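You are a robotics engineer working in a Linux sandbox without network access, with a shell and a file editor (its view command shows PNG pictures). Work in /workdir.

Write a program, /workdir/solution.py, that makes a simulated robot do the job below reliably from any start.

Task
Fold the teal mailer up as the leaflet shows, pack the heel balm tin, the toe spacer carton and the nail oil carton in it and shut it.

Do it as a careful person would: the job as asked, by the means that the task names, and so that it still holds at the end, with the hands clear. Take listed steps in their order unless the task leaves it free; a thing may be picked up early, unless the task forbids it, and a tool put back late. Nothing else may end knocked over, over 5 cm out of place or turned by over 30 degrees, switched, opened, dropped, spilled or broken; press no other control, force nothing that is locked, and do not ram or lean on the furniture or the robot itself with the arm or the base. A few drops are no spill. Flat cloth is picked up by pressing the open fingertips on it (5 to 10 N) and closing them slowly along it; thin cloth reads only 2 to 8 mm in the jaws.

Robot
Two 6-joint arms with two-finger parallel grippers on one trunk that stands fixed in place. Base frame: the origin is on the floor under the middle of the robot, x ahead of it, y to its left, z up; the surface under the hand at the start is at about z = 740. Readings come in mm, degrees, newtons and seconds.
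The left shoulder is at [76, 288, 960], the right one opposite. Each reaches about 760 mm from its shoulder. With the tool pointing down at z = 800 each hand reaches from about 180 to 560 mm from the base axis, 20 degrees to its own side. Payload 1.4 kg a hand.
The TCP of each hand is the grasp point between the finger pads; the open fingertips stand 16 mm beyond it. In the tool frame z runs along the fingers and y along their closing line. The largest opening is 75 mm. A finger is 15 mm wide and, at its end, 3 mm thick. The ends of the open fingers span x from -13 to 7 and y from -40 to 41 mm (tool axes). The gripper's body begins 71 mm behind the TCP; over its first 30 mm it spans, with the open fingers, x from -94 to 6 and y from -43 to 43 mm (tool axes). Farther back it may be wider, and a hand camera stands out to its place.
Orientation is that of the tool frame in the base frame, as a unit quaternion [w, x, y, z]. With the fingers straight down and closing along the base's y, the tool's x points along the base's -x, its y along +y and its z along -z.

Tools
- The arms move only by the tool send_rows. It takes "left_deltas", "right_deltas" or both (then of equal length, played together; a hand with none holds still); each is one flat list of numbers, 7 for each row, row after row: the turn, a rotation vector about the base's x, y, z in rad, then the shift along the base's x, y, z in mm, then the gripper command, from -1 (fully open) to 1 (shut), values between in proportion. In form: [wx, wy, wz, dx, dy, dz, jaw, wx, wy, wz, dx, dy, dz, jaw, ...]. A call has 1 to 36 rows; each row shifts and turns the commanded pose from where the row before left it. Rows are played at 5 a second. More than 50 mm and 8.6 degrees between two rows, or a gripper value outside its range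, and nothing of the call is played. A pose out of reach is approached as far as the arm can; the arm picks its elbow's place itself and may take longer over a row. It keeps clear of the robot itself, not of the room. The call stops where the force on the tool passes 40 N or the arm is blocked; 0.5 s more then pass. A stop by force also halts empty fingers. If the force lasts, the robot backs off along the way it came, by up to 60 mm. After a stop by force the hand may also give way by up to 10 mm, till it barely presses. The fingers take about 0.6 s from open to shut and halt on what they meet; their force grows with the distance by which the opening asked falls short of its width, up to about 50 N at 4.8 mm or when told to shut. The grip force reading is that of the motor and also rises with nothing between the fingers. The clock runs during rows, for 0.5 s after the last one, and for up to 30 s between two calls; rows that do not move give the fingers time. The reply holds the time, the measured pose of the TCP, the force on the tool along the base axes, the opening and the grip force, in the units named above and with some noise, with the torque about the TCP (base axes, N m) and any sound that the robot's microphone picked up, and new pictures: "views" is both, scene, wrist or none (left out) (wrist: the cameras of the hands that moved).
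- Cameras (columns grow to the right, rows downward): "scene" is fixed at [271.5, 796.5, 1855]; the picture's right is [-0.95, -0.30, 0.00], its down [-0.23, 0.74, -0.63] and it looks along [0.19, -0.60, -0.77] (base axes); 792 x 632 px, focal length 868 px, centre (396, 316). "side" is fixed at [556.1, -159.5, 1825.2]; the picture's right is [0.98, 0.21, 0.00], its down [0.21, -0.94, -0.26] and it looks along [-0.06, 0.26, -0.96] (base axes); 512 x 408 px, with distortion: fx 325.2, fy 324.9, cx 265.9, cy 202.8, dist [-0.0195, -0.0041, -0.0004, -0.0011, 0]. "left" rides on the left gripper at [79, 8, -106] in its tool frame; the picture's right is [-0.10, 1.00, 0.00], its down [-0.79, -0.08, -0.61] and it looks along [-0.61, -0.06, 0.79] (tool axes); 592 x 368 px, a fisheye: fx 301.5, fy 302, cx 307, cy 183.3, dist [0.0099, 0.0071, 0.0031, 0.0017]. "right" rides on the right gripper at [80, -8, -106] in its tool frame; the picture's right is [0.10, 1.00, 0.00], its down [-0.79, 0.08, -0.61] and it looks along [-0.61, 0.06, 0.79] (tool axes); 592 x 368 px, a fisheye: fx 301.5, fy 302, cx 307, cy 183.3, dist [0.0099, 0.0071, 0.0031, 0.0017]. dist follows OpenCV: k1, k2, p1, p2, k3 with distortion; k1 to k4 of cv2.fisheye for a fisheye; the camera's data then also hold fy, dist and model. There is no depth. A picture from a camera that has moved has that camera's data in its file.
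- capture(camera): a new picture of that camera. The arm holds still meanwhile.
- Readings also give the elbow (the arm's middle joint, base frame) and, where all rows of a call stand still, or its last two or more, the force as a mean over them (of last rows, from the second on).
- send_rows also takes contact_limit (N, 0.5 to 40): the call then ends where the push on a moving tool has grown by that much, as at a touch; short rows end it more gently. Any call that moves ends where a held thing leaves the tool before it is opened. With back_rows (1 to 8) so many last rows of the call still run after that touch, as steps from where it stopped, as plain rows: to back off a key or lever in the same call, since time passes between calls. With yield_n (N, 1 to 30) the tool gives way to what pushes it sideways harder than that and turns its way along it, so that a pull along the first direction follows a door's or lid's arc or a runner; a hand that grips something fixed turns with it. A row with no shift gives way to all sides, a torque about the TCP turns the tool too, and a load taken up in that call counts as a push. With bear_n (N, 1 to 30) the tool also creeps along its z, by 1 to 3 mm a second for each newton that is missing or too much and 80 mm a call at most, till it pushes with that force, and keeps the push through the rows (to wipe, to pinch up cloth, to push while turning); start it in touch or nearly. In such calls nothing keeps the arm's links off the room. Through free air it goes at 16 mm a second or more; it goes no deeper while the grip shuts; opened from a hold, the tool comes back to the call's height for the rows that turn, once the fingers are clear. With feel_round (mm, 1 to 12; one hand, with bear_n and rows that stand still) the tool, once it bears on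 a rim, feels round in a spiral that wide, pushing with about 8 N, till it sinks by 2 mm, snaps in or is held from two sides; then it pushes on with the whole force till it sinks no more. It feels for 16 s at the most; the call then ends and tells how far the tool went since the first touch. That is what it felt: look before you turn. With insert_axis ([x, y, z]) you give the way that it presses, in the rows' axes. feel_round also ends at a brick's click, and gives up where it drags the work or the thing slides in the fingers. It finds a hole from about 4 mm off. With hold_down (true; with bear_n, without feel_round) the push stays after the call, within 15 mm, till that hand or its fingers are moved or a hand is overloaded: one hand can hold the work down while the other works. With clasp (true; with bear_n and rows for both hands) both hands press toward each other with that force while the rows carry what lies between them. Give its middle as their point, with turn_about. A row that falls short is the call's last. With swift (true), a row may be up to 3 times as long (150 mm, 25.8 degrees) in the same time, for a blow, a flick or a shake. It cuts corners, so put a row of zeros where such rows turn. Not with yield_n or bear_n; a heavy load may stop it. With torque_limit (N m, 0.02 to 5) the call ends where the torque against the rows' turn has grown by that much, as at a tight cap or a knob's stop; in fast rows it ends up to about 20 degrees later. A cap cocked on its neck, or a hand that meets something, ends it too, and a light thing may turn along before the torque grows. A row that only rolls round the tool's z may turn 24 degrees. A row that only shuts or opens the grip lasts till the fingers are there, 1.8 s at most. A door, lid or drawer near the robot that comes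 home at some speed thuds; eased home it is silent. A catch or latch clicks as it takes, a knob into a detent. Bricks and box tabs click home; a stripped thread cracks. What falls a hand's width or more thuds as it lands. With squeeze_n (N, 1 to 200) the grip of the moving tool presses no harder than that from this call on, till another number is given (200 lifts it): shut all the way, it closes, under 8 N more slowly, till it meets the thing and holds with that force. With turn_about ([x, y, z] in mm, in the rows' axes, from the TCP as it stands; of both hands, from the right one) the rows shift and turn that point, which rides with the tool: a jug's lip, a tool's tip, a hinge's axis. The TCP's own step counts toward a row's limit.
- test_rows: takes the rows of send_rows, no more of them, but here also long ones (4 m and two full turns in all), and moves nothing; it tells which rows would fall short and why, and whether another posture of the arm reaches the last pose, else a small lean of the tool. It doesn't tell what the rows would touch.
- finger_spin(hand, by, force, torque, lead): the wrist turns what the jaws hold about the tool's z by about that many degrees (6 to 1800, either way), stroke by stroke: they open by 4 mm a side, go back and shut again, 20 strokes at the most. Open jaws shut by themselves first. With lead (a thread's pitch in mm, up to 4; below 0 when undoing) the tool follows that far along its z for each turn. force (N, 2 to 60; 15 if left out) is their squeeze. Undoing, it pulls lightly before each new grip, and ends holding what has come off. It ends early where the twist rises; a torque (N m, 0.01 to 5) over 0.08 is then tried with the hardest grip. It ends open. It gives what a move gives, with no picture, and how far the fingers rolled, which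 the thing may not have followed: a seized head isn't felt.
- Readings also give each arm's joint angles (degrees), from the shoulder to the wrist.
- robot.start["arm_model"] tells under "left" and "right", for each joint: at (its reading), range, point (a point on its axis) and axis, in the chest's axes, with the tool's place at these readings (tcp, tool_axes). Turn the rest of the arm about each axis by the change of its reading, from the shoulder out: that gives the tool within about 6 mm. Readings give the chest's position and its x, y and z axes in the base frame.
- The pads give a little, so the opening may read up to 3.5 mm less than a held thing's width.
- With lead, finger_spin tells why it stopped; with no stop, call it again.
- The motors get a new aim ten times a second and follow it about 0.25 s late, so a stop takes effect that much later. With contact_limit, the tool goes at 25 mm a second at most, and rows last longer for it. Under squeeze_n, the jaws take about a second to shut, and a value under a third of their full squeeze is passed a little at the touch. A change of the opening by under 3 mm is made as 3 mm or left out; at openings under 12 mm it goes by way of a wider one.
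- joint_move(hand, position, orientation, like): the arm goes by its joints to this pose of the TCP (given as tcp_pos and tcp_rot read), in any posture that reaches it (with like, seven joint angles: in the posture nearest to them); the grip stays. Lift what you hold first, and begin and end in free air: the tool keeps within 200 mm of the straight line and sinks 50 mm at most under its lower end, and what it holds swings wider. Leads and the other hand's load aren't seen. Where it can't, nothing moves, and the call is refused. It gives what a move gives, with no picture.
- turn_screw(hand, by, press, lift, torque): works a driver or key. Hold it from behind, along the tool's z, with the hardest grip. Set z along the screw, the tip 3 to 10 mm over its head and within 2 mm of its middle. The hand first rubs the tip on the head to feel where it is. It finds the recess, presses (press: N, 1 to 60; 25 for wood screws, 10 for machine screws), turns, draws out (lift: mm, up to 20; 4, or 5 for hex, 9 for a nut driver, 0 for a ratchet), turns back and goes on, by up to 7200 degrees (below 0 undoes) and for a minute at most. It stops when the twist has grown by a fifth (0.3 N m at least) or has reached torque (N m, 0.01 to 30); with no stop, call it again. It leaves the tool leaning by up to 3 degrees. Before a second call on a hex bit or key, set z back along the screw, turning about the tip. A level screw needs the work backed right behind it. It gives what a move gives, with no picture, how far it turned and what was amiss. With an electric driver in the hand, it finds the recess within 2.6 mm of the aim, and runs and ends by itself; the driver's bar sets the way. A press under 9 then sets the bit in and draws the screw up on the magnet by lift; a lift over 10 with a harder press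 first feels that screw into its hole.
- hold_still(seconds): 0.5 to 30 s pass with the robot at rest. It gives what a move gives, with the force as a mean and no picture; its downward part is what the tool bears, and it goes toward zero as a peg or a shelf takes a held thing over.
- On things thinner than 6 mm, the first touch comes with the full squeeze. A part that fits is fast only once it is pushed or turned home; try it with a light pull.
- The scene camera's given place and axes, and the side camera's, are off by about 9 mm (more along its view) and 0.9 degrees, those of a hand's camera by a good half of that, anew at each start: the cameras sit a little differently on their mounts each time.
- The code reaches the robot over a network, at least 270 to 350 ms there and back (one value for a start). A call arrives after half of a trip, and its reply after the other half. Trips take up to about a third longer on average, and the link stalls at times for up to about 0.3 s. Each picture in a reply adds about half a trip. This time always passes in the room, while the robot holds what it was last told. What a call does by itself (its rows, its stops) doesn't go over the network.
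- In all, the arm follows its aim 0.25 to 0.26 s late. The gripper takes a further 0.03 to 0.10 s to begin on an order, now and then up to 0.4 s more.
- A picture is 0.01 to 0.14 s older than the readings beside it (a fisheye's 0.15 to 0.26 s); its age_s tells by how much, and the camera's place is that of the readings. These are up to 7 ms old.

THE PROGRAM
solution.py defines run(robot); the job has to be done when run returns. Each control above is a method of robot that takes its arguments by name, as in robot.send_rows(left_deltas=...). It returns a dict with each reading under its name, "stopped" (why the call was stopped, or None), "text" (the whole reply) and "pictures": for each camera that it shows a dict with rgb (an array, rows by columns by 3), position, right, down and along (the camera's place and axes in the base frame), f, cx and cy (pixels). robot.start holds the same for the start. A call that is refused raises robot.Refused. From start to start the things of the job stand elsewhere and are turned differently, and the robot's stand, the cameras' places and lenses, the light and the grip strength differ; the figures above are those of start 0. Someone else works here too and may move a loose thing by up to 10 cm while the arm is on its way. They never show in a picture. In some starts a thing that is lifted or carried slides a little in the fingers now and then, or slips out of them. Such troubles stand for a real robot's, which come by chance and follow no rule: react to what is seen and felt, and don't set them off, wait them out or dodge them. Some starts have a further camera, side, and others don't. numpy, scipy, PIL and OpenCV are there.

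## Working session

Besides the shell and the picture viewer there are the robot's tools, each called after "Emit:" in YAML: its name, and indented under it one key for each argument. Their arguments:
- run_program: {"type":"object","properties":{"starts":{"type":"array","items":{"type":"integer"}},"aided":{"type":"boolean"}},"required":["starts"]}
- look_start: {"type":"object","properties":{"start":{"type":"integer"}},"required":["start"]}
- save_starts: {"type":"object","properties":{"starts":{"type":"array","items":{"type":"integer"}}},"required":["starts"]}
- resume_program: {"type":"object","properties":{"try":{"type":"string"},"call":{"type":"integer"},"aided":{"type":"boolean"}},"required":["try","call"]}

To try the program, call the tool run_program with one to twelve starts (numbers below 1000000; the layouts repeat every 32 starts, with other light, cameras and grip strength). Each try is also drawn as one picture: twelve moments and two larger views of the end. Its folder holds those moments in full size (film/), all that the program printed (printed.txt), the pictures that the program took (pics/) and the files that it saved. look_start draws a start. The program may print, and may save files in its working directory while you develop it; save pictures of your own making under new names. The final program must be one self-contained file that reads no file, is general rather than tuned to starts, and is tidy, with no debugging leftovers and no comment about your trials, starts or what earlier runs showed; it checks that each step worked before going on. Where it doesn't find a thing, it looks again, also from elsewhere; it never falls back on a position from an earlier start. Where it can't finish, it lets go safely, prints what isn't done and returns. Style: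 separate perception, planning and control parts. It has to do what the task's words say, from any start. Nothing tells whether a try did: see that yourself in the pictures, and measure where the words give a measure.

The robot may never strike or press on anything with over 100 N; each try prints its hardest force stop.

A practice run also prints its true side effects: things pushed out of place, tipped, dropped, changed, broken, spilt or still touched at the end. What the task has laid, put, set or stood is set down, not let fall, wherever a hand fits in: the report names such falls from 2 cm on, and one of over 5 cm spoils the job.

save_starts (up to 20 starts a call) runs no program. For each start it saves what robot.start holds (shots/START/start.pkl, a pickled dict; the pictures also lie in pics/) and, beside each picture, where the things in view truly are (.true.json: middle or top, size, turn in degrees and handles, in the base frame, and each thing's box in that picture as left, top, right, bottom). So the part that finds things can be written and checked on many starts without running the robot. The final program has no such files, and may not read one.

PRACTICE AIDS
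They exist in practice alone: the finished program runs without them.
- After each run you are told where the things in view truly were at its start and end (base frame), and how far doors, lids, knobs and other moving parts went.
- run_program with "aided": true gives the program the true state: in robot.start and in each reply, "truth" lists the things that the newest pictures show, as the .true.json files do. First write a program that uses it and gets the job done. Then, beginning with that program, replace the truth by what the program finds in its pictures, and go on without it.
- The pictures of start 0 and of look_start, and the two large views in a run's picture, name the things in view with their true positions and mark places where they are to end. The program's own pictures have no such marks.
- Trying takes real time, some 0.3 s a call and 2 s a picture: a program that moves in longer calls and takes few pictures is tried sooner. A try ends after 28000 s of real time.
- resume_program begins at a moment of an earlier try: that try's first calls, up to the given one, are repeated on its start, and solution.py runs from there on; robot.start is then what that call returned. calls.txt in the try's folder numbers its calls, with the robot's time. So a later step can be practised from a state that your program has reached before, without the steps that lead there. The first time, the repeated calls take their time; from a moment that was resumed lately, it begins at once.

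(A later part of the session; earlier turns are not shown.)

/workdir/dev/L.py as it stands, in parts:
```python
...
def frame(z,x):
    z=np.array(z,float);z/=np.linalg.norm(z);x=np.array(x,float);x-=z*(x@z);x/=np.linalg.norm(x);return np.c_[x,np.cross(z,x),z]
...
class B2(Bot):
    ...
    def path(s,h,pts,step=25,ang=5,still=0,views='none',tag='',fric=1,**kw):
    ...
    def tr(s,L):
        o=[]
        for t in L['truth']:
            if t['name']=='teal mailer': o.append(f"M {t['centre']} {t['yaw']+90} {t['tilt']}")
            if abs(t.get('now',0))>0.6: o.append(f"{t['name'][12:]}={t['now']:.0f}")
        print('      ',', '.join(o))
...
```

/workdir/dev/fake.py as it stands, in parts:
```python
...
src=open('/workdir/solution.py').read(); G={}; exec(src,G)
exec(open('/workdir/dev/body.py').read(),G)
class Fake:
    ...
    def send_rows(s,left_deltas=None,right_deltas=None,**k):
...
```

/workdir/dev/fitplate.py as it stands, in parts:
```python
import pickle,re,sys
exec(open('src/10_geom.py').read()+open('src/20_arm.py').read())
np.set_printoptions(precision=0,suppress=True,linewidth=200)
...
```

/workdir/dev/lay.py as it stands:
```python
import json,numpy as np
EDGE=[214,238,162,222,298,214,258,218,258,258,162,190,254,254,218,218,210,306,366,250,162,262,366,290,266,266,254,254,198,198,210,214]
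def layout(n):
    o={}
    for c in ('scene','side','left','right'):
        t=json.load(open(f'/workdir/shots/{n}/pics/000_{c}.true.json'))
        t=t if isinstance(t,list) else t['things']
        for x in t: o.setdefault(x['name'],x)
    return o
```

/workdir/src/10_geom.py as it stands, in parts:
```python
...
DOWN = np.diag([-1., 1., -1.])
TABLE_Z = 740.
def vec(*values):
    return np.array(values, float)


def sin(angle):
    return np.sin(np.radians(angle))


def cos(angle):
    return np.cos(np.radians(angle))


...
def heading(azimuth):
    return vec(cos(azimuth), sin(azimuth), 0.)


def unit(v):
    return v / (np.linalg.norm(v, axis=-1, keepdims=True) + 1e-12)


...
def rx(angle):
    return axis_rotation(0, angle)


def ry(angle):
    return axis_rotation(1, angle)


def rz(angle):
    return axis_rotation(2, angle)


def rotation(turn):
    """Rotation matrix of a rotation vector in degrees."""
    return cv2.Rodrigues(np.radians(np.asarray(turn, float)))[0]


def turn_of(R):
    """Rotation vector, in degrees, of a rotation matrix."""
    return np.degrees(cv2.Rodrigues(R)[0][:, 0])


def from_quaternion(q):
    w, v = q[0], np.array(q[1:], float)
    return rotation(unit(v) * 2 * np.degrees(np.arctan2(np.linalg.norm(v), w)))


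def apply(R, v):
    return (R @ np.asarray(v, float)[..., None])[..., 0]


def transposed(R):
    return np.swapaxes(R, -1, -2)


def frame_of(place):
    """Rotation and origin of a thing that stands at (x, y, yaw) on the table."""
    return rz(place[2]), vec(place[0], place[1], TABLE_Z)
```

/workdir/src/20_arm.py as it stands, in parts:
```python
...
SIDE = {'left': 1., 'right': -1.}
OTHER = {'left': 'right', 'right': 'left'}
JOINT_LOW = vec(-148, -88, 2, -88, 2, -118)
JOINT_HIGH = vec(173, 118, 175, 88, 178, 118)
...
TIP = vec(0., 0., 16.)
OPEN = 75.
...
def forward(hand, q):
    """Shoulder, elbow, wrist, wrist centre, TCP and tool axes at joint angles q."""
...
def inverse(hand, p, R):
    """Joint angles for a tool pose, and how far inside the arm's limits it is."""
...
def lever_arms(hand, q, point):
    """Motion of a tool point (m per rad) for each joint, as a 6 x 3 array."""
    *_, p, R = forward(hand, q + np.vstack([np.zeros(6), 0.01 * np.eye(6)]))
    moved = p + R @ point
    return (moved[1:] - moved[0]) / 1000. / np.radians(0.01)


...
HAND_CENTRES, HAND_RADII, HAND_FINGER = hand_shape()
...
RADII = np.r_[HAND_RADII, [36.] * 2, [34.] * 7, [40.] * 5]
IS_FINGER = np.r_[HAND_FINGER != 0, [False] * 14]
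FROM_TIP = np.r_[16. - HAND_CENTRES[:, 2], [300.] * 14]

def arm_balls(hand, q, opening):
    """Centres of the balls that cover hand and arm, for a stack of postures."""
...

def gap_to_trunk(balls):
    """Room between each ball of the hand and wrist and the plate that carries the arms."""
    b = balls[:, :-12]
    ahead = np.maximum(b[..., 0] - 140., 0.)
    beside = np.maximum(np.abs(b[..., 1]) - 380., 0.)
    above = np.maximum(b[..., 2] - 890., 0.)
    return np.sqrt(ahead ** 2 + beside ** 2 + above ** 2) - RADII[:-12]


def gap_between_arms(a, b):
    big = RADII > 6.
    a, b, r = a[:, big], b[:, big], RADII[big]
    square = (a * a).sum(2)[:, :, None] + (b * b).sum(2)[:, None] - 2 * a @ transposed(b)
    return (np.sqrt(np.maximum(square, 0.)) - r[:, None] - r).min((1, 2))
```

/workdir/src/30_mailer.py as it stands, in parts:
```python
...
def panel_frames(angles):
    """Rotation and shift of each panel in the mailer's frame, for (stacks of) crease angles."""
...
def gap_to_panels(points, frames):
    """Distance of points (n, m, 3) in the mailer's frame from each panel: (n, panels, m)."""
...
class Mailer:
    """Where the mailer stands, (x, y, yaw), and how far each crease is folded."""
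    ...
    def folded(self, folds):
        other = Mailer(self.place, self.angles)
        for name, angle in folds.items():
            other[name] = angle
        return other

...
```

```bash
cd /workdir/src && python3 - <<'E'
s=open('20_arm.py').read()
a=s.index('def gap_to_trunk'); b=s.index('def gap_between_arms')
s=s[:a]+'''def gap_to_trunk(balls):
    """Room between each ball of hand and wrist and the plate that carries the arms."""
    b = balls[:, :-12]
    ahead = np.maximum(b[..., 0] - np.where(IS_CAMERA[:-12], 150., 183.), 0.)
    return np.hypot(ahead, np.maximum(b[..., 2] - 880., 0.)) - RADII[:-12] - 12.


'''+s[b:]
s=s.replace("FROM_TIP =","IS_CAMERA = np.r_[HAND_CENTRES[:, 0] > 10., [False] * 14]\nFROM_TIP =")
open('20_arm.py','w').write(s)
E
cat > 50_plan.py <<'E'
# ======================================================================
# Planning: hand poses, rehearsal of a move, choice of its postures
# ======================================================================

PARK = vec(-15, 0, 105, 75, 90, 0)


class Trouble(Exception):
    """A step did not go as it should."""


class Way:
    """A waypoint: the tool's `point` is to be `at` a place, with axes R.

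    What is left out stays as it was.  `force` is the push that the hand is to
    exert, `shut` tells the fingers to squeeze (`opening` is then what they are
    expected to reach), `touch` names the panels that the fingers may lie
    against and `folds` the crease angles that are expected there.
    """

    KEPT = ('at', 'R', 'point', 'opening', 'shut', 'force', 'touch')

    def __init__(self, at=None, R=None, point=None, opening=None, shut=None, force=None,
                 touch=None, folds=None, place=None, step=25., turn=6., rows=1):
        self.at, self.R, self.point, self.opening = at, R, point, opening
        self.shut, self.force, self.touch = shut, force, touch
        self.folds, self.place = folds or {}, place
        self.step, self.turn, self.rows = step, turn, rows

    def following(self, last, place):
        """This waypoint in the robot's frame, filled in from the one before."""
        turn, origin = frame_of(place)
        full = Way(step=self.step, turn=self.turn, rows=self.rows)
        for key in self.KEPT:
            value = getattr(self, key)
            if value is None:
                value = getattr(last, key)
            elif key in ('at', 'R', 'force'):
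                value = turn @ value + (origin if key == 'at' else 0.)
            setattr(full, key, value)
        return full

    def tcp(self):
        return self.at - self.R @ self.point


def free_way(hand, q, opening):
    *_, p, R = forward(hand, q)
    return Way(p + R @ TIP, R, TIP, opening, False, np.zeros(3), ())


class Track:
    """The poses on the way from one full waypoint to the next."""

    def __init__(self, a, b, coarse=False):
        swing = turn_of(b.R @ a.R.T)
        length, angle = np.linalg.norm(b.at - a.at), np.linalg.norm(swing)
        if coarse:
            count = max(length / 30., angle / 15., 1.)
        else:
            count = max(length / b.step, angle / b.turn, np.linalg.norm(b.force - a.force) / 3.,
                        b.rows)
        self.share = share = np.arange(1., np.ceil(count) + 1.) / np.ceil(count)
        self.R = np.array([rotation(swing * t) @ a.R for t in share])
        self.point, self.force = self.between(a.point, b.point), self.between(a.force, b.force)
        self.p = self.between(a.at, b.at) - apply(self.R, self.point)
        self.opening = self.between(a.opening, b.opening)

    def between(self, a, b):
        return a + np.multiply.outer(self.share, b - a)


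class Block:
    """Something on the table that the hands and the mailer have to keep clear of."""

    def __init__(self, place, half, top):
        self.place, self.half, self.top = np.array(place, float), np.array(half, float), top

    def gap(self, points):
        turn, origin = frame_of(self.place)
        local = (points - origin) @ turn
        beside = np.maximum(np.abs(local[..., :2]) - self.half, 0.)
        return np.sqrt((beside ** 2).sum(-1) + np.maximum(local[..., 2] - self.top, 0.) ** 2)


def room_around(balls, places, frames, blocks, touch=None):
    """Room between an arm and each of: mailer, table, other things, trunk; per posture.

    Toward the fingertips less room is asked for, and none at the tips themselves.
    """
    turn = rz(places[:, 2])
    local = (balls[:, :-5] - np.c_[places[:, :2], np.full(len(places), TABLE_Z)][:, None]) @ turn
    gaps = gap_to_panels(local, frames) - RADII[:-5]
    if touch is not None:
        gaps[touch[:, :, None] & IS_FINGER[:-5]] = 99.
    counted = FROM_TIP[:-5] > 10.
    scale = np.clip(FROM_TIP[:-5] / 50., 0.25, 1.)
    near = [gaps.min(1), local[..., 2] - RADII[:-5], np.full(local.shape[:2], 99.)]
    for block in blocks:
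        near[2] = np.minimum(near[2], block.gap(balls[:, :-5]) - RADII[:-5])
    return np.c_[np.stack([(g / scale)[:, counted].min(1) for g in near], 1),
                 gap_to_trunk(balls).min(1)]


class Mover:
    """What rehearsing a move and making it have in common."""

    def __init__(self, box, stance, blocks):
        self.box, self.stance, self.blocks = box, stance, blocks

    def advance(self, hand, way, coarse=False):
        """Takes over a waypoint; gives the track to it and the mailer as it was before."""
        before = Mailer(self.box.place, self.box.angles)
        if way.place is not None:
            self.box.place = np.array(way.place, float)
        for name, angle in way.folds.items():
            self.box[name] = angle
        last, self.stance[hand] = self.stance[hand], way.following(self.stance[hand], self.box.place)
        return Track(last, self.stance[hand], coarse), before

    def here(self, hand):
        """Place of the hand's tool point and its axes, in the mailer's frame."""
        turn, origin = frame_of(self.box.place)
        return (self.stance[hand].at - origin) @ turn, turn.T @ self.stance[hand].R


class Rehearsal(Mover):
    """Goes through a move in thought and tells how much room it leaves."""

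    def __init__(self, start):
        super().__init__(Mailer(start.box.place, start.box.angles), dict(start.stance), start.blocks)
        self.samples = []

    def note(self, hand, p, R, opening, places, angles):
        sample = {'places': places, 'angles': angles}
        for h, way in self.stance.items():
            n = len(p)
            touch = np.zeros((n, len(PANELS)), bool)
            touch[:, [INDEX[name] for name in way.touch]] = True
            pose = (p, R, opening) if h == hand else (
                np.tile(way.tcp(), (n, 1)), np.tile(way.R, (n, 1, 1)), np.full(n, way.opening))
            sample[h] = pose + (touch,)
        self.samples.append(sample)

    def reach(self, hand, way):
        self.stance[hand] = way = way.following(free_way(hand, PARK, self.stance[hand].opening),
                                                self.box.place)
        self.note(hand, way.tcp()[None], way.R[None], vec(way.opening),
                  self.box.place[None].copy(), self.box.angles[None].copy())

    def move(self, hand, *ways, **_):
        for way in ways:
            track, before = self.advance(hand, way, coarse=True)
            self.note(hand, track.p, track.R, track.opening,
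                      track.between(before.place, self.box.place),
                      track.between(before.angles, self.box.angles))

    def park(self, hand):
        self.stance[hand] = free_way(hand, PARK, self.stance[hand].opening)

    def look(self, *_, **__):
        pass

    def push_home(self, *_, **__):
        pass

    def check_grip(self, *_, **__):
        pass

    def margins(self):
        """For each pose: the room of each arm (limits, four kinds of gap), then between the arms."""
        places, angles = (np.concatenate([s[key] for s in self.samples]) for key in ('places', 'angles'))
        frames = panel_frames(angles)
        columns, balls = [], []
        for hand in SIDE:
            p, R, opening, touch = (np.concatenate(part) for part in zip(*(s[hand] for s in self.samples)))
            q, margin = inverse(hand, p, R)
            balls.append(arm_balls(hand, q, opening))
            balls[-1] += (p - forward(hand, q)[4])[:, None]
            columns += [2. * margin[:, None], room_around(balls[-1], places, frames, self.blocks, touch)]
        return np.hstack(columns + [gap_between_arms(*balls)[:, None] - 20.])


def tunable(**limits):
    """Marks a move whose named arguments may be chosen within these limits."""
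    def mark(move):
        move.limits = limits
        return move
    return mark


def rate(start, move, choice):
    """A smooth measure of the room that a move leaves, and the least room."""
    rehearsal = Rehearsal(start)
    move(rehearsal, **choice)
    margins = rehearsal.margins()
    least = margins.min()
    return least - 4. * np.log(np.exp((least - margins) / 4.).sum(1).mean()), least


def tune(start, move, seeds, enough=12., trials=300):
    """The arguments for a move that leave the most room, found by climbing from the seeds."""
    random = np.random.default_rng(0)
    names = list(move.limits)
    low, high = np.array([move.limits[name] for name in names], float).T
    rated = [(*rate(start, move, seed), seed) for seed in seeds]
    for _, least, seed in rated:
        if least >= enough:
            return seed, least
    best = None
    for score, least, choice in sorted(rated, key=lambda r: -r[0])[:4]:
        spread = 0.08
        for _ in range(trials):
            change = random.normal(0., spread, len(names)) * (random.random(len(names)) < 0.5)
            values = np.clip(vec(*(choice[name] for name in names)) + change * (high - low), low, high)
            trial = {**choice, **dict(zip(names, values))}
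            new_score, new_least = rate(start, move, trial)
            spread = np.clip(spread * (1.3 if new_score > score else 0.95), 0.015, 0.15)
            if new_score > score:
                score, least, choice = new_score, new_least, trial
            if least >= enough:
                return choice, least
        if best is None or least > best[1]:
            best = choice, least
    return best


def free_route(start, hand, q_from, q_to, opening):
    """Postures by which an arm gets through free air from one posture to another."""
    other = start.stance[OTHER[hand]]
    other_balls = arm_balls(OTHER[hand], inverse(OTHER[hand], other.tcp(), other.R)[0][None],
                            vec(other.opening))
    R, p = panel_frames(start.box.angles)

    def room(q):
        n = len(q)
        balls = arm_balls(hand, q, np.full(n, opening))
        frames = np.broadcast_to(R, (n,) + R.shape), np.broadcast_to(p, (n,) + p.shape)
        around = room_around(balls, np.tile(start.box.place, (n, 1)), frames, start.blocks)
        tips = balls[:, FROM_TIP < 1., 2].min(1) - TABLE_Z
        return np.c_[around, tips, gap_between_arms(balls, other_balls) - 20.].min(1)

    nodes = [q_from, q_to, PARK]
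    random = np.random.default_rng(0)
    for q in (q_from, q_to, (q_from + q_to) / 2):
        *_, tcp, axes = forward(hand, q)
        shifts = [60 * Z, 120 * Z, 190 * Z, -60 * axes[:, 2], -120 * axes[:, 2]]
        shifts += list(random.normal(0., 70., (14, 3)) + 70 * Z)
        lifted, margin = inverse(hand, tcp + np.array(shifts), np.tile(axes, (len(shifts), 1, 1)))
        nodes += list(lifted[margin > 3.]) + [(q + PARK) / 2 + random.normal(0., 10., 6) for _ in range(4)]
    nodes = np.clip(nodes, JOINT_LOW + 2., JOINT_HIGH - 2.)
    nodes[:2] = q_from, q_to
    own = room(nodes)
    tcp = forward(hand, nodes)[4]
    length = (np.linalg.norm(tcp[:, None] - tcp, axis=2)
              + 3. * np.abs(nodes[:, None] - nodes).max(2) + 30.)
    for asked in (25., 12., 4.):
        cost = length.copy()
        unfit = np.nonzero(own[2:] < asked)[0] + 2
        cost[unfit] = cost[:, unfit] = np.inf
        checked = set()
        while True:
            route = shortest_route(cost)
            if route is None:
                break
            for i, j in zip(route, route[1:]):
                if (i, j) not in checked:
                    checked.add((i, j))
                    share = np.linspace(0., 1., int(length[i, j] / 15.) + 2)
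                    need = np.minimum(np.minimum(own[i] - 4. + 0.1 * share * length[i, j],
                                                 own[j] - 4. + 0.1 * (1. - share) * length[i, j]), asked)
                    if (room(nodes[i] + share[:, None] * (nodes[j] - nodes[i])) < need).any():
                        cost[i, j] = cost[j, i] = np.inf
                        break
            else:
                return nodes[route]
    raise Trouble(f'the {hand} arm finds no free way')


def shortest_route(cost):
    """Cheapest chain of nodes from node 0 to node 1, or None."""
    total, came_from = cost[0].copy(), np.zeros(len(cost), int)
    total[0] = 0.
    for _ in range(4):
        via = total[:, None] + cost
        better = via.min(0) < total
        came_from[better], total[better] = via.argmin(0)[better], via.min(0)[better]
    if not np.isfinite(total[1]):
        return None
    route = [1]
    while route[-1]:
        route.append(int(came_from[route[-1]]))
    return route[::-1]


E
cat > 60_control.py <<'E'
# ======================================================================
# Control: the real arms
# ======================================================================

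JOINT_STIFFNESS = vec(1.25, 1.25, 1.5, .35, .23, .2)     # N m per degree
JOINT_FRICTION = vec(.3, .65, .45, .3, .4, .4)           # degrees of lag
FLEX = 0.25                                              # mm per N that the readings don't show
HARDEST_GRIP = 200.


class Hands(Mover):
    """Moves the soft arms along waypoints, making up for friction, load and offsets."""

    def __init__(self, robot, sight):
        super().__init__(None, {}, [])
        self.robot, self.sight, self.reading = robot, sight, robot.start
        self.commanded, self.aim, self.lag, self.trim = {}, {}, {}, {}
        for hand in SIDE:
            self.start_afresh(hand)

    def read_pose(self, hand):
        return (vec(*self.reading[hand + '_tcp_pos']), from_quaternion(self.reading[hand + '_tcp_rot']))

    def read_joints(self, hand):
        return inverse(hand, *self.read_pose(hand))[0]

    def start_afresh(self, hand):
        """Takes the measured pose for the commanded one."""
        self.commanded[hand] = self.read_pose(hand)
        self.aim[hand] = self.read_joints(hand)
        self.lag[hand], self.trim[hand] = np.zeros(6), np.zeros(6)
        self.stance[hand] = free_way(hand, self.aim[hand] + self.sight.offsets[hand],
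                                     self.reading[hand + '_width'])

    def restate(self):
        """Brings the stances in line with what is now known of the joints' offsets."""
        for hand, way in self.stance.items():
            *_, p, way.R = forward(hand, self.aim[hand] + self.sight.offsets[hand])
            way.at = p + way.R @ way.point

    def rows_to(self, hand, q, jaw, push=0.):
        """Rows that take the arm to the true joint angles q."""
        aim = q - self.sight.offsets[hand]
        self.lag[hand] = np.clip(self.lag[hand] + 3. * (aim - self.aim[hand]),
                                 -JOINT_FRICTION, JOINT_FRICTION)
        self.aim[hand] = aim
        asked = np.clip(aim + self.lag[hand] + self.trim[hand] + push, JOINT_LOW + .3, JOINT_HIGH - .3)
        *_, p, R = forward(hand, asked)
        shift, swing = p - self.commanded[hand][0], turn_of(R @ self.commanded[hand][1].T)
        self.commanded[hand] = p, R
        count = int(max(np.linalg.norm(shift) / 48., np.linalg.norm(swing) / 8.4)) + 1
        return [[*np.radians(swing / count), *(shift / count), jaw]] * count

    def send(self, hand, rows, **options):
        for first in range(0, len(rows), 36):
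            deltas = [float(x) for row in rows[first:first + 36] for x in row]
            self.reading = self.robot.send_rows(**{hand + '_deltas': deltas}, views='none', **options)
            short = 'out of reach' in self.reading['text']
            if self.reading['stopped'] or short:
                self.start_afresh(hand)
                raise Trouble(f"the {hand} arm was stopped: {self.reading['stopped'] or 'out of reach'}")

    def move(self, hand, *ways, still=0, squeeze=None):
        rows, jaw = [], self.jaw(hand)
        for way in ways:
            track, _ = self.advance(hand, way)
            postures, _ = inverse(hand, track.p, track.R)
            for q, point, force, opening in zip(postures, track.point, track.force, track.opening):
                jaw = self.jaw(hand, opening)
                rows += self.rows_to(hand, q, jaw, lever_arms(hand, q, point) @ force / JOINT_STIFFNESS)
        self.send(hand, rows + [[0.] * 6 + [jaw]] * still, **({'squeeze_n': squeeze} if squeeze else {}))

    def jaw(self, hand, opening=None):
        way = self.stance[hand]
        opening = way.opening if opening is None else opening
        return 1. if way.shut else float(np.clip(1. - 2. * opening / OPEN, -1., 1.))

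    def travel(self, hand, goal):
        """Goes through free air to a full waypoint."""
        q_to, _ = inverse(hand, goal.tcp(), goal.R)
        route = free_route(self, hand, self.aim[hand] + self.sight.offsets[hand], q_to,
                           max(goal.opening, self.stance[hand].opening))
        self.stance[hand] = goal
        rows = []
        for a, b in zip(route, route[1:]):
            fine = a + np.linspace(0., 1., 9)[:, None] * (b - a)
            *_, p, R = forward(hand, fine)
            count = max(8. * np.linalg.norm(np.diff(p, axis=0), axis=1).max() / 42.,
                        8. * max(np.linalg.norm(turn_of(m)) for m in R[1:] @ transposed(R[:-1])) / 7.6)
            for share in np.arange(1., int(count) + 2.) / (int(count) + 1.):
                rows += self.rows_to(hand, a + share * (b - a), self.jaw(hand))
        self.send(hand, rows)
        error = self.aim[hand] - self.read_joints(hand)
        self.trim[hand] += error - np.clip(error, -.3, .3)

    def reach(self, hand, way):
        self.travel(hand, way.following(free_way(hand, PARK, self.stance[hand].opening), self.box.place))

    def park(self, hand):
        self.travel(hand, free_way(hand, PARK, self.stance[hand].opening))

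    def shortfall(self, hand):
        """From where the hand's tool point truly is to where it is to be."""
        way = self.stance[hand]
        *_, p, R = forward(hand, self.read_joints(hand) + self.sight.offsets[hand])
        return way.at - (p + R @ way.point - FLEX * way.force)

    def push_home(self, hand, direction, most=14.):
        """Pushes harder until the tool point has got as far as it is to go in this direction."""
        turn, _ = frame_of(self.box.place)
        for _ in range(4):
            missing = self.shortfall(hand) @ turn @ direction
            force = self.stance[hand].force @ turn
            if missing < 1. or force @ direction >= most:
                break
            self.move(hand, Way(force=force + direction * min(0.25 * missing, 3.)), still=1)

    def check_grip(self, hand, low, high):
        width = self.reading[hand + '_width']
        if not low <= width <= high:
            raise Trouble(f'the {hand} fingers stand {width:.0f} mm apart, not {low:.0f} to {high:.0f}')

    def look(self, *hands):
        self.sight.update(self, hands)
        self.restate()


E
cat > 55_moves.py <<'E'
# ======================================================================
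# Planning: the moves
# ======================================================================

NO_FORCE = np.zeros(3)


def rest_after(angle):
    """Where a crease comes to rest after it was folded this far."""
    return float(np.interp(angle, (0, 15, 88, 113, 180), (0, 3, 44, 62.5, 112)))


def posture(lean_u, lean_v, camera):
    """Tool axes: the hand leans over the mailer by these angles, its camera toward an azimuth."""
    return rotation(vec(-lean_v, lean_u, 0.)) @ rz(camera + 180.) @ DOWN


def tip_corner(R, direction):
    """The point of the shut fingertips that leads in this direction."""
    d = direction @ R
    return vec(.5 + 6.5 * np.tanh(8. * d[0]), 3. * np.tanh(8. * d[1]), 16.)


class Fork:
    """The two fingers astride a panel's free edge, closing across its crease.

    The outer finger is the one beyond the edge.  `camera` (1 or -1) is the side
    of the hand's camera and `lean` the hand's lean along the crease, away from it.
    """

    def __init__(self, name, camera, lean, along):
        panel = PANELS[INDEX[name]]
        self.azimuth, self.camera, self.lean = panel.inward, camera, lean
        self.inward = heading(panel.inward)
        self.crease = panel.crease + along * panel.axis + CARD / 2 * Z
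        self.length = ((panel.crease - panel.corners) @ self.inward).max()

    def axes(self, tilt):
        """The hand leans outward, over the free edge, by tilt."""
        return (rz(self.azimuth) @ ry(-tilt) @ rx(-self.camera * self.lean)
                @ rz(180. + 90. * self.camera) @ DOWN)

    def outer(self, opening):
        return vec(.5 - 6.5 * np.tanh(self.lean / 5.), -self.camera * opening / 2, 16.)

    def inner(self, opening):
        return self.outer(-opening)

    def ray(self, angle):
        return sin(angle) * Z - cos(angle) * self.inward

    def on_panel(self, angle, radius):
        return self.crease + radius * self.ray(angle)


@tunable(lean=(-35, 35), along=(-75, 75))
def pry_up(m, hand, name, camera, lean, along, tilt):
    """Lifts a flat panel: one finger pins the crease, the other pinches the edge and rises."""
    fork = Fork(name, camera, lean, along)
    foot = fork.on_panel(0., -7.) + CARD / 2 * Z
    m.reach(hand, Way(foot + 35 * Z, fork.axes(3.), fork.inner(OPEN), OPEN, touch=(name,)))
    m.look(hand)
    m.move(hand, Way(foot + 6 * Z, step=10.), Way(foot, step=2.), Way(force=-16 * Z), still=1)
    m.move(hand, Way(force=2 * fork.inward - 16 * Z, shut=True), still=5, squeeze=10.)
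    m.check_grip(hand, fork.length - 8., OPEN - 2.)
    m.move(hand, Way(R=fork.axes(-10.), turn=2., folds={name: 12.}),
           Way(R=fork.axes(-tilt), turn=3., folds={name: tilt}))
    rest = rest_after(tilt + 2.)
    m.move(hand, Way(R=fork.axes(-rest), turn=5., folds={name: rest}), Way(force=-5 * Z, shut=False, rows=2),
           Way(foot + 5 * Z, force=NO_FORCE), Way(foot + 35 * Z))


def take_hold(m, hand, name, fork, tilt):
    """Clamps a raised panel between the fingers; gives the grip's distance from the crease."""
    def layout():
        angle = m.box[name]
        slant = min(tilt, 90. - angle)
        return angle, slant, min(46., fork.length * sin(angle) / cos(slant))

    def outer_at(angle):
        return fork.on_panel(angle, fork.length) - depth * fork.ray(90. - slant) - CARD / 2 * fork.inward

    def spanned(angle):
        return CARD + min(depth * np.tan(np.radians(90. - slant - angle)), fork.length * cos(angle))

    start, slant, depth = layout()
    wide = min(spanned(start) + 26., OPEN)
    m.reach(hand, Way(outer_at(start) - 12 * fork.inward + (depth + 15.) * fork.ray(90. - slant),
                      fork.axes(slant), fork.outer(wide), wide, touch=(name,)))
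    m.look(hand)
    start, slant, depth = layout()
    wide = min(spanned(start) + 26., OPEN)
    beside = outer_at(start) - 12 * fork.inward
    narrow = spanned(start) + 3.
    m.move(hand, Way(beside + (depth + 10.) * fork.ray(90. - slant), fork.axes(slant), fork.outer(wide), wide),
           Way(beside, step=10.), Way(outer_at(start), step=6.),
           Way(point=fork.outer(narrow), opening=narrow, rows=3), Way(shut=True, force=-2 * Z),
           still=3, squeeze=HARDEST_GRIP)
    m.move(hand, *(Way(outer_at(a), point=fork.outer(spanned(a)), opening=spanned(a), folds={name: a},
                       force=-4 * Z, step=8.) for a in np.linspace(start, 90. - slant, 4)), still=1)
    m.check_grip(hand, 0.3, 9.)
    return fork.length - depth


def clamped(name, fork, radius, angle, **more):
    """The waypoint at which the clamped panel stands at this angle."""
    return Way(fork.on_panel(angle, radius), fork.axes(90. - angle), fork.outer(0.),
               folds={name: angle}, **more)


def swing_to(m, name, fork, radius, angle, **more):
    count = int(abs(angle - m.box[name]) / 15.) + 1
    return [clamped(name, fork, radius, a, **more) for a in np.linspace(m.box[name], angle, count + 1)[1:]]


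def let_go(m, hand, name, fork, radius, tilt, rest):
    angle = max(rest, 90. - tilt)
    m.move(hand, *swing_to(m, name, fork, radius, angle, force=-2 * Z))
    wide = min(24. + fork.length * sin(angle - rest), OPEN)
    spot = fork.on_panel(angle, radius) + 10 * fork.ray(angle + 90.)
    m.move(hand, Way(spot + 8 * Z, point=fork.inner(wide), opening=wide, shut=False, force=NO_FORCE,
                     rows=4, folds={name: rest}),
           Way(spot + (fork.length - radius + 20.) * fork.ray(angle), step=15.))


@tunable(lean=(-35, 35), along=(-70, 70), tilt=(15, 35))
def carry(m, hand, camera, lean, along, tilt, route):
    """Slides the mailer along a route of places, by its front wall."""
    fork = Fork('front', camera, lean, along)
    rest = max(m.box['front'], rest_after(88.))
    radius = take_hold(m, hand, 'front', fork, tilt)
    angle = max(88., rest)
    m.move(hand, *swing_to(m, 'front', fork, radius, angle, force=-4 * Z))
    m.move(hand, *(clamped('front', fork, radius, angle, force=-3 * Z, place=place, step=18., turn=5.)
                   for place in route))
    let_go(m, hand, 'front', fork, radius, tilt, rest)


@tunable(lean=(-30, 30), along=(-50, 50), tilt=(20, 45))
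def set_front_wall(m, hand, camera, lean, along, tilt, angle):
    """Folds the front wall so far over that it springs back to upright."""
    fork = Fork('front', camera, lean, along)
    radius = take_hold(m, hand, 'front', fork, tilt)
    m.move(hand, *swing_to(m, 'front', fork, radius, angle, force=-5 * Z), still=2)
    let_go(m, hand, 'front', fork, radius, tilt, rest_after(angle))


def press_down(m, hand, u, v, R, force, height=CARD):
    """Pins the mailer to the table with the shut fingertips."""
    spot = vec(u, v, height)
    m.reach(hand, Way(spot + 15 * Z - 25 * R[:, 2], R, tip_corner(R, -Z), 0.))
    m.look(hand)
    m.move(hand, Way(spot + 6 * Z, step=12.), Way(spot, step=3.), Way(force=-force * Z))


def lift_off(m, hand, distance=40.):
    at, R = m.here(hand)
    m.move(hand, Way(force=NO_FORCE), Way(at + 10 * Z, step=10.), Way(at + 10 * Z - distance * R[:, 2]))


def fingertip_on(m, name, u, v, folds, R, force, **more):
    """The waypoint at which the shut fingertips have pushed a panel to these angles."""
    spot, normal = m.box.folded(folds).on_panel(name, u, v)
    return Way(spot - CARD / 2 * normal, R, tip_corner(R, normal), force=force * normal, folds=folds, **more)


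@tunable(lean=(10, 45), hold_u=(0, 45), hold_v=(10, 70), hold_lean_u=(-45, 0), hold_lean_v=(-40, 40),
         hold_camera=(-180, 360), mid_u=(-10, 50), mid_v=(-40, 50), mid_camera=(-180, 360),
         end_u=(-20, 50), end_v=(-40, 50), end_camera=(-180, 360))
def set_back_wall(m, camera, lean, hold_u, hold_v, hold_lean_u, hold_lean_v, hold_camera,
                  mid_u, mid_v, mid_camera, end_u, end_v, end_camera, angle):
    """The right hand pins the base; the left lifts the lid by its wing and folds the wall over."""
    press_down(m, 'right', hold_u, hold_v, posture(hold_lean_u, hold_lean_v, hold_camera), 16.)
    fork = Fork('back', camera, lean, 0.)
    fork.azimuth = 195.
    inward = heading(fork.azimuth)
    edge = vec(229., 113., 0.)

    def face(depth):
        return fork.inner(6. + .5 * depth) - depth * Z

    m.reach('left', Way(edge - 12 * inward + 30 * Z, fork.axes(10.), face(0.), 0., touch=('left wing',)))
    m.look('left')
    m.move('left', Way(edge - 12 * inward + 8 * Z, step=10.), Way(edge - 12 * inward + Z, force=-1.5 * Z, step=2.),
           Way(edge + Z, force=3 * inward - Z, rows=4), Way(force=6 * inward, rows=3))
    ways = []
    for wall, tilt, depth, push in ((1, 10, 0, 6), (2, 12, 0, 6), (4, 15, 0, 6), (8, 20, 0, 5.5), (14, 25, 0, 5),
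                                    (24, 30, 0, 4.5), (36, 32, 3, 4), (48, 32, 8, 3), (60, 30, 14, 2)):
        folds = {'back': wall, 'lid': min(.7 * wall, 10.)}
        spot, normal = m.box.folded(folds).on_panel('left wing', *edge[:2])
        toward = unit((vec(HALF_DEPTH, 60., 0.) - spot))
        ways.append(Way(spot, fork.axes(tilt), face(depth), force=push * toward + 1.5 * normal,
                        folds=folds, step=10.))
    m.move('left', *ways)
    mid, end = vec(mid_u, mid_v, mid_camera), vec(end_u, end_v, end_camera)

    def pushing(wall, u, v, share):
        folds = {'back': wall, 'lid': 14. * (u - 124.7) / (u - HALF_DEPTH)}
        return fingertip_on(m, 'lid', u, v, folds, posture(*(mid + share * (end - mid))),
                            300. / (u - HALF_DEPTH), step=12.)

    m.move('left', pushing(78., 210., 105., 0.), pushing(92., 195., 85., .2))
    m.move('left', pushing(105., 165., 65., .5), pushing(120., 140., 50., .8))
    m.stance['left'].touch = ()
    lift_off(m, 'right', 110.)
    m.park('right')
    m.move('left', pushing(135., 140., 50., .9), pushing(angle, 140., 50., 1.))
    m.push_home('left', m.box.on_panel('lid', 140., 50.)[1])
    rest = rest_after(angle)
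    back = [pushing(a, 140., 50., s) for a, s in ((130., .8), (110., .5), (rest, .2))]
    for way in back:
        way.force = NO_FORCE
    m.move('left', *back, Way(back[-1].at + vec(30., 0., 10.), folds={'lid': 2.}))


E
cat > ../dev/off.py <<'E'
"""offline helpers"""
import glob,sys,time,pickle,json
for f in sorted(glob.glob('/workdir/src/[0-8]*.py')): exec(compile(open(f).read(),f,'exec'))
np.set_printoptions(precision=1,suppress=True,linewidth=200)
sys.path.insert(0,'/workdir/dev')
from lay import EDGE,layout
COLS=['Lik','Lbox','Ltab','Lblk','Ltrunk','Rik','Rbox','Rtab','Rblk','Rtrunk','arms']
def board(n):
    t=layout(n)['toe spacer carton']; return Block((*t['centre'][:2],t['yaw']+90),(120,65),26)
def world(place,folds={},blocks=()):
    return Mover(Mailer(place).folded(folds),{h:free_way(h,PARK,75.) for h in SIDE},list(blocks))
def start_place(n):
    m=layout(n)['teal mailer']; return (*m['centre'][:2],m['yaw']+90)
def why(w,move,c,k=3):
    r=Rehearsal(w); move(r,**c); M=r.margins(); o=np.argsort(M.min(0))[:k]
    return ' '.join(f'{COLS[i]}={M[:,i].min():.0f}@{M[:,i].argmin()}/{len(M)}' for i in o)
def show(c): return 'dict('+', '.join(f'{k}={round(v) if isinstance(v,(float,np.floating)) else v!r}' for k,v in c.items() if k not in('route',))+')'
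def search(w,move,fixed,n=60,trials=250,enough=20,seed=0,keep=None):
    rng=np.random.default_rng(seed); seeds=[]
    for i in range(n):
        c={k:rng.uniform(*v) for k,v in move.limits.items()}
        c.update({k:(v[rng.integers(len(v))] if isinstance(v,tuple) else v) for k,v in fixed.items()}); seeds.append(c)
    return tune(w,move,seeds,enough,trials)
def draw(box,hands,az,el,size=(300,270),k=.62,ctr=(0,0,80),label=''):
    f=rz(az)@ry(el)@X; r=rz(az)@-Y; d=np.cross(f,r); im=np.full((size[1],size[0],3),255,np.uint8)
    pr=lambda P:np.round((np.c_[(P-ctr)@r,(P-ctr)@d]*k+np.array(size)/2)*8).astype(np.int32)
    it=[]; Rs,ps=panel_frames(box.angles); T,o=frame_of(box.place)
    for i,pn in enumerate(PANELS):
        P=pn.corners@Rs[i].T+ps[i]; it.append(((P@f).mean()+(1000 if P[:,2].max()<3 else 0),pr(P),(200,200,90)))
    bp=lambda x,y,z:[(a,b,c) for a in x for b in y for c in z]
    lv=((16,-6,3),(0,-20,7),(-20,-48,14),(-30,-62,18),(-45,-94,24),(-62,-94,24))
    for (p,R,w),col in zip(hands,((90,90,230),(240,110,110))):
        parts=[bp((x0,7),(s*w/2,s*(w/2+t0)),(z0,))+bp((x1,7),(s*w/2,s*(w/2+t1)),(z1,)) for s in (1,-1) for (z0,x0,t0),(z1,x1,t1) in zip(lv,lv[1:])]
        parts+=[bp((-94,6),(-43,43),(-62,-85)),[(-44+33*np.cos(a),33*np.sin(a),z) for a in np.arange(8)*np.pi/4 for z in (-85,-200)],bp((-15,),(-6,6),(-128,-140))+bp((75,),(-6,6),(-108,-120)),bp((70,95),(-18,18),(-98,-124))]
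        for P in parts:
            P=(np.array(P,float)@R.T+p-o)@T; it.append(((P@f).mean(),cv2.convexHull(pr(P))[:,0],col))
    for _,poly,col in sorted(it,key=lambda t:-t[0]):
        ov=im.copy(); cv2.fillPoly(ov,[poly],col,cv2.LINE_AA,3); im=cv2.addWeighted(im,.4,ov,.6,0); cv2.polylines(im,[poly],True,(40,40,40),1,cv2.LINE_AA,3)
    cv2.putText(im,label,(2,12),0,.42,(0,0,0),1); return im
def film(w,move,c,idx=None,views=((-90,0),(0,89)),out='/workdir/v/f.png',n=6):
    r=Rehearsal(w); move(r,**c); M=r.margins()
    pl,an=(np.concatenate([s[k] for s in r.samples]) for k in('places','angles')); H={h:[np.concatenate(x) for x in zip(*(s[h] for s in r.samples))] for h in SIDE}
    idx=idx or np.linspace(0,len(pl)-1,n).astype(int)
    cv2.imwrite(out,np.vstack([np.hstack([draw(Mailer(pl[i],an[i]),[(H[h][0][i],H[h][1][i],H[h][2][i]) for h in SIDE],*v,label=f'{i} {COLS[M[i].argmin()]} {M[i].min():.0f}') for i in idx]) for v in views]))
E
cd /workdir && cat > /tmp/a.py <<'E'
exec(open('/workdir/dev/off.py').read())
t=time.time()
for n in range(32):
    w=world(start_place(n)); 
    for tilt in (50,42,34,28):
        seeds=[dict(hand='left',name='front',camera=c,lean=l,along=a,tilt=tilt) for c in (1,-1) for l in (-20,0,20) for a in (-40,40)]
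        c,m=tune(w,pry_up,seeds,10,40)
        if m>=8: break
    print(n,np.array(w.box.place),show(c)[32:],why(w,pry_up,c,1))
print(time.time()-t)
E
python3 /tmp/a.py
```

```text
0 [357.  34.  14.] camera=1, lean=9, along=-32, tilt=42) Lbox=11@8/14
1 [471. 233.  12.] camera=1, lean=0, along=40, tilt=34) Lik=13@7/13
2 [306. 136.  15.] camera=1, lean=-22, along=-75, tilt=28) Ltrunk=-12@0/13
3 [405. 256. -37.] camera=1, lean=-1, along=-37, tilt=50) Lik=8@0/14
4 [448. 195. -15.] camera=1, lean=0, along=-40, tilt=34) Lik=13@7/13
5 [393. 211.  12.] camera=-1, lean=-1, along=47, tilt=50) Lik=8@8/14
6 [470. 353.  16.] camera=1, lean=0, along=40, tilt=34) Lik=11@7/13
7 [374. 121. -14.] camera=1, lean=0, along=40, tilt=42) Lik=11@8/14
8 [355. 279.   1.] camera=1, lean=-7, along=-75, tilt=28) Ltrunk=5@0/13
9 [471.  69.  33.] camera=1, lean=6, along=58, tilt=42) Lbox=13@8/14
10 [372. 156. -13.] camera=1, lean=0, along=40, tilt=42) Ltrunk=14@0/14
11 [403.  -1.  35.] camera=1, lean=1, along=67, tilt=50) Lbox=10@8/14
12 [432.  80. -20.] camera=-1, lean=-5, along=-17, tilt=34) Lik=9@7/13
13 [446.  69. -18.] camera=1, lean=0, along=40, tilt=28) Lik=16@7/13
14 [333. 173. -14.] camera=-1, lean=-7, along=75, tilt=42) Ltrunk=8@0/14
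15 [435. 121. -25.] camera=-1, lean=-2, along=-43, tilt=34) Lik=11@7/13
16 [390. 177.   4.] camera=1, lean=0, along=40, tilt=42) Lbox=16@8/14
17 [461. 253. -36.] camera=1, lean=-5, along=-75, tilt=42) Lbox=11@8/14
18 [464. 138.  -2.] camera=-1, lean=0, along=40, tilt=34) Lik=11@7/13
19 [448. 123.   3.] camera=1, lean=0, along=40, tilt=34) Lik=12@7/13
20 [365. -18. -33.] camera=-1, lean=-8, along=-10, tilt=34) Lik=8@7/13
21 [465. 249.  24.] camera=1, lean=8, along=75, tilt=42) Lik=10@8/14
22 [457. 189.   1.] camera=1, lean=0, along=40, tilt=34) Lik=14@7/13
23 [405.  69.   1.] camera=1, lean=8, along=57, tilt=42) Lik=10@8/14
24 [436. 176.  14.] camera=1, lean=3, along=75, tilt=42) Lik=12@8/14
25 [460.  90.  15.] camera=1, lean=12, along=75, tilt=42) Lbox=9@8/14
26 [391. 235.   5.] camera=1, lean=0, along=-40, tilt=42) Lik=14@8/14
27 [397. 178. -11.] camera=1, lean=0, along=40, tilt=42) Lik=11@8/14
28 [421. 283.  -2.] camera=1, lean=-2, along=66, tilt=42) Lik=10@8/14
29 [374. 233.  14.] camera=1, lean=1, along=35, tilt=50) Lbox=9@8/14
30 [438. 176. -18.] camera=1, lean=0, along=-40, tilt=34) Lik=15@7/13
31 [404. 186. -29.] camera=1, lean=0, along=-40, tilt=42) Lik=11@8/14
40.50858926773071
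```

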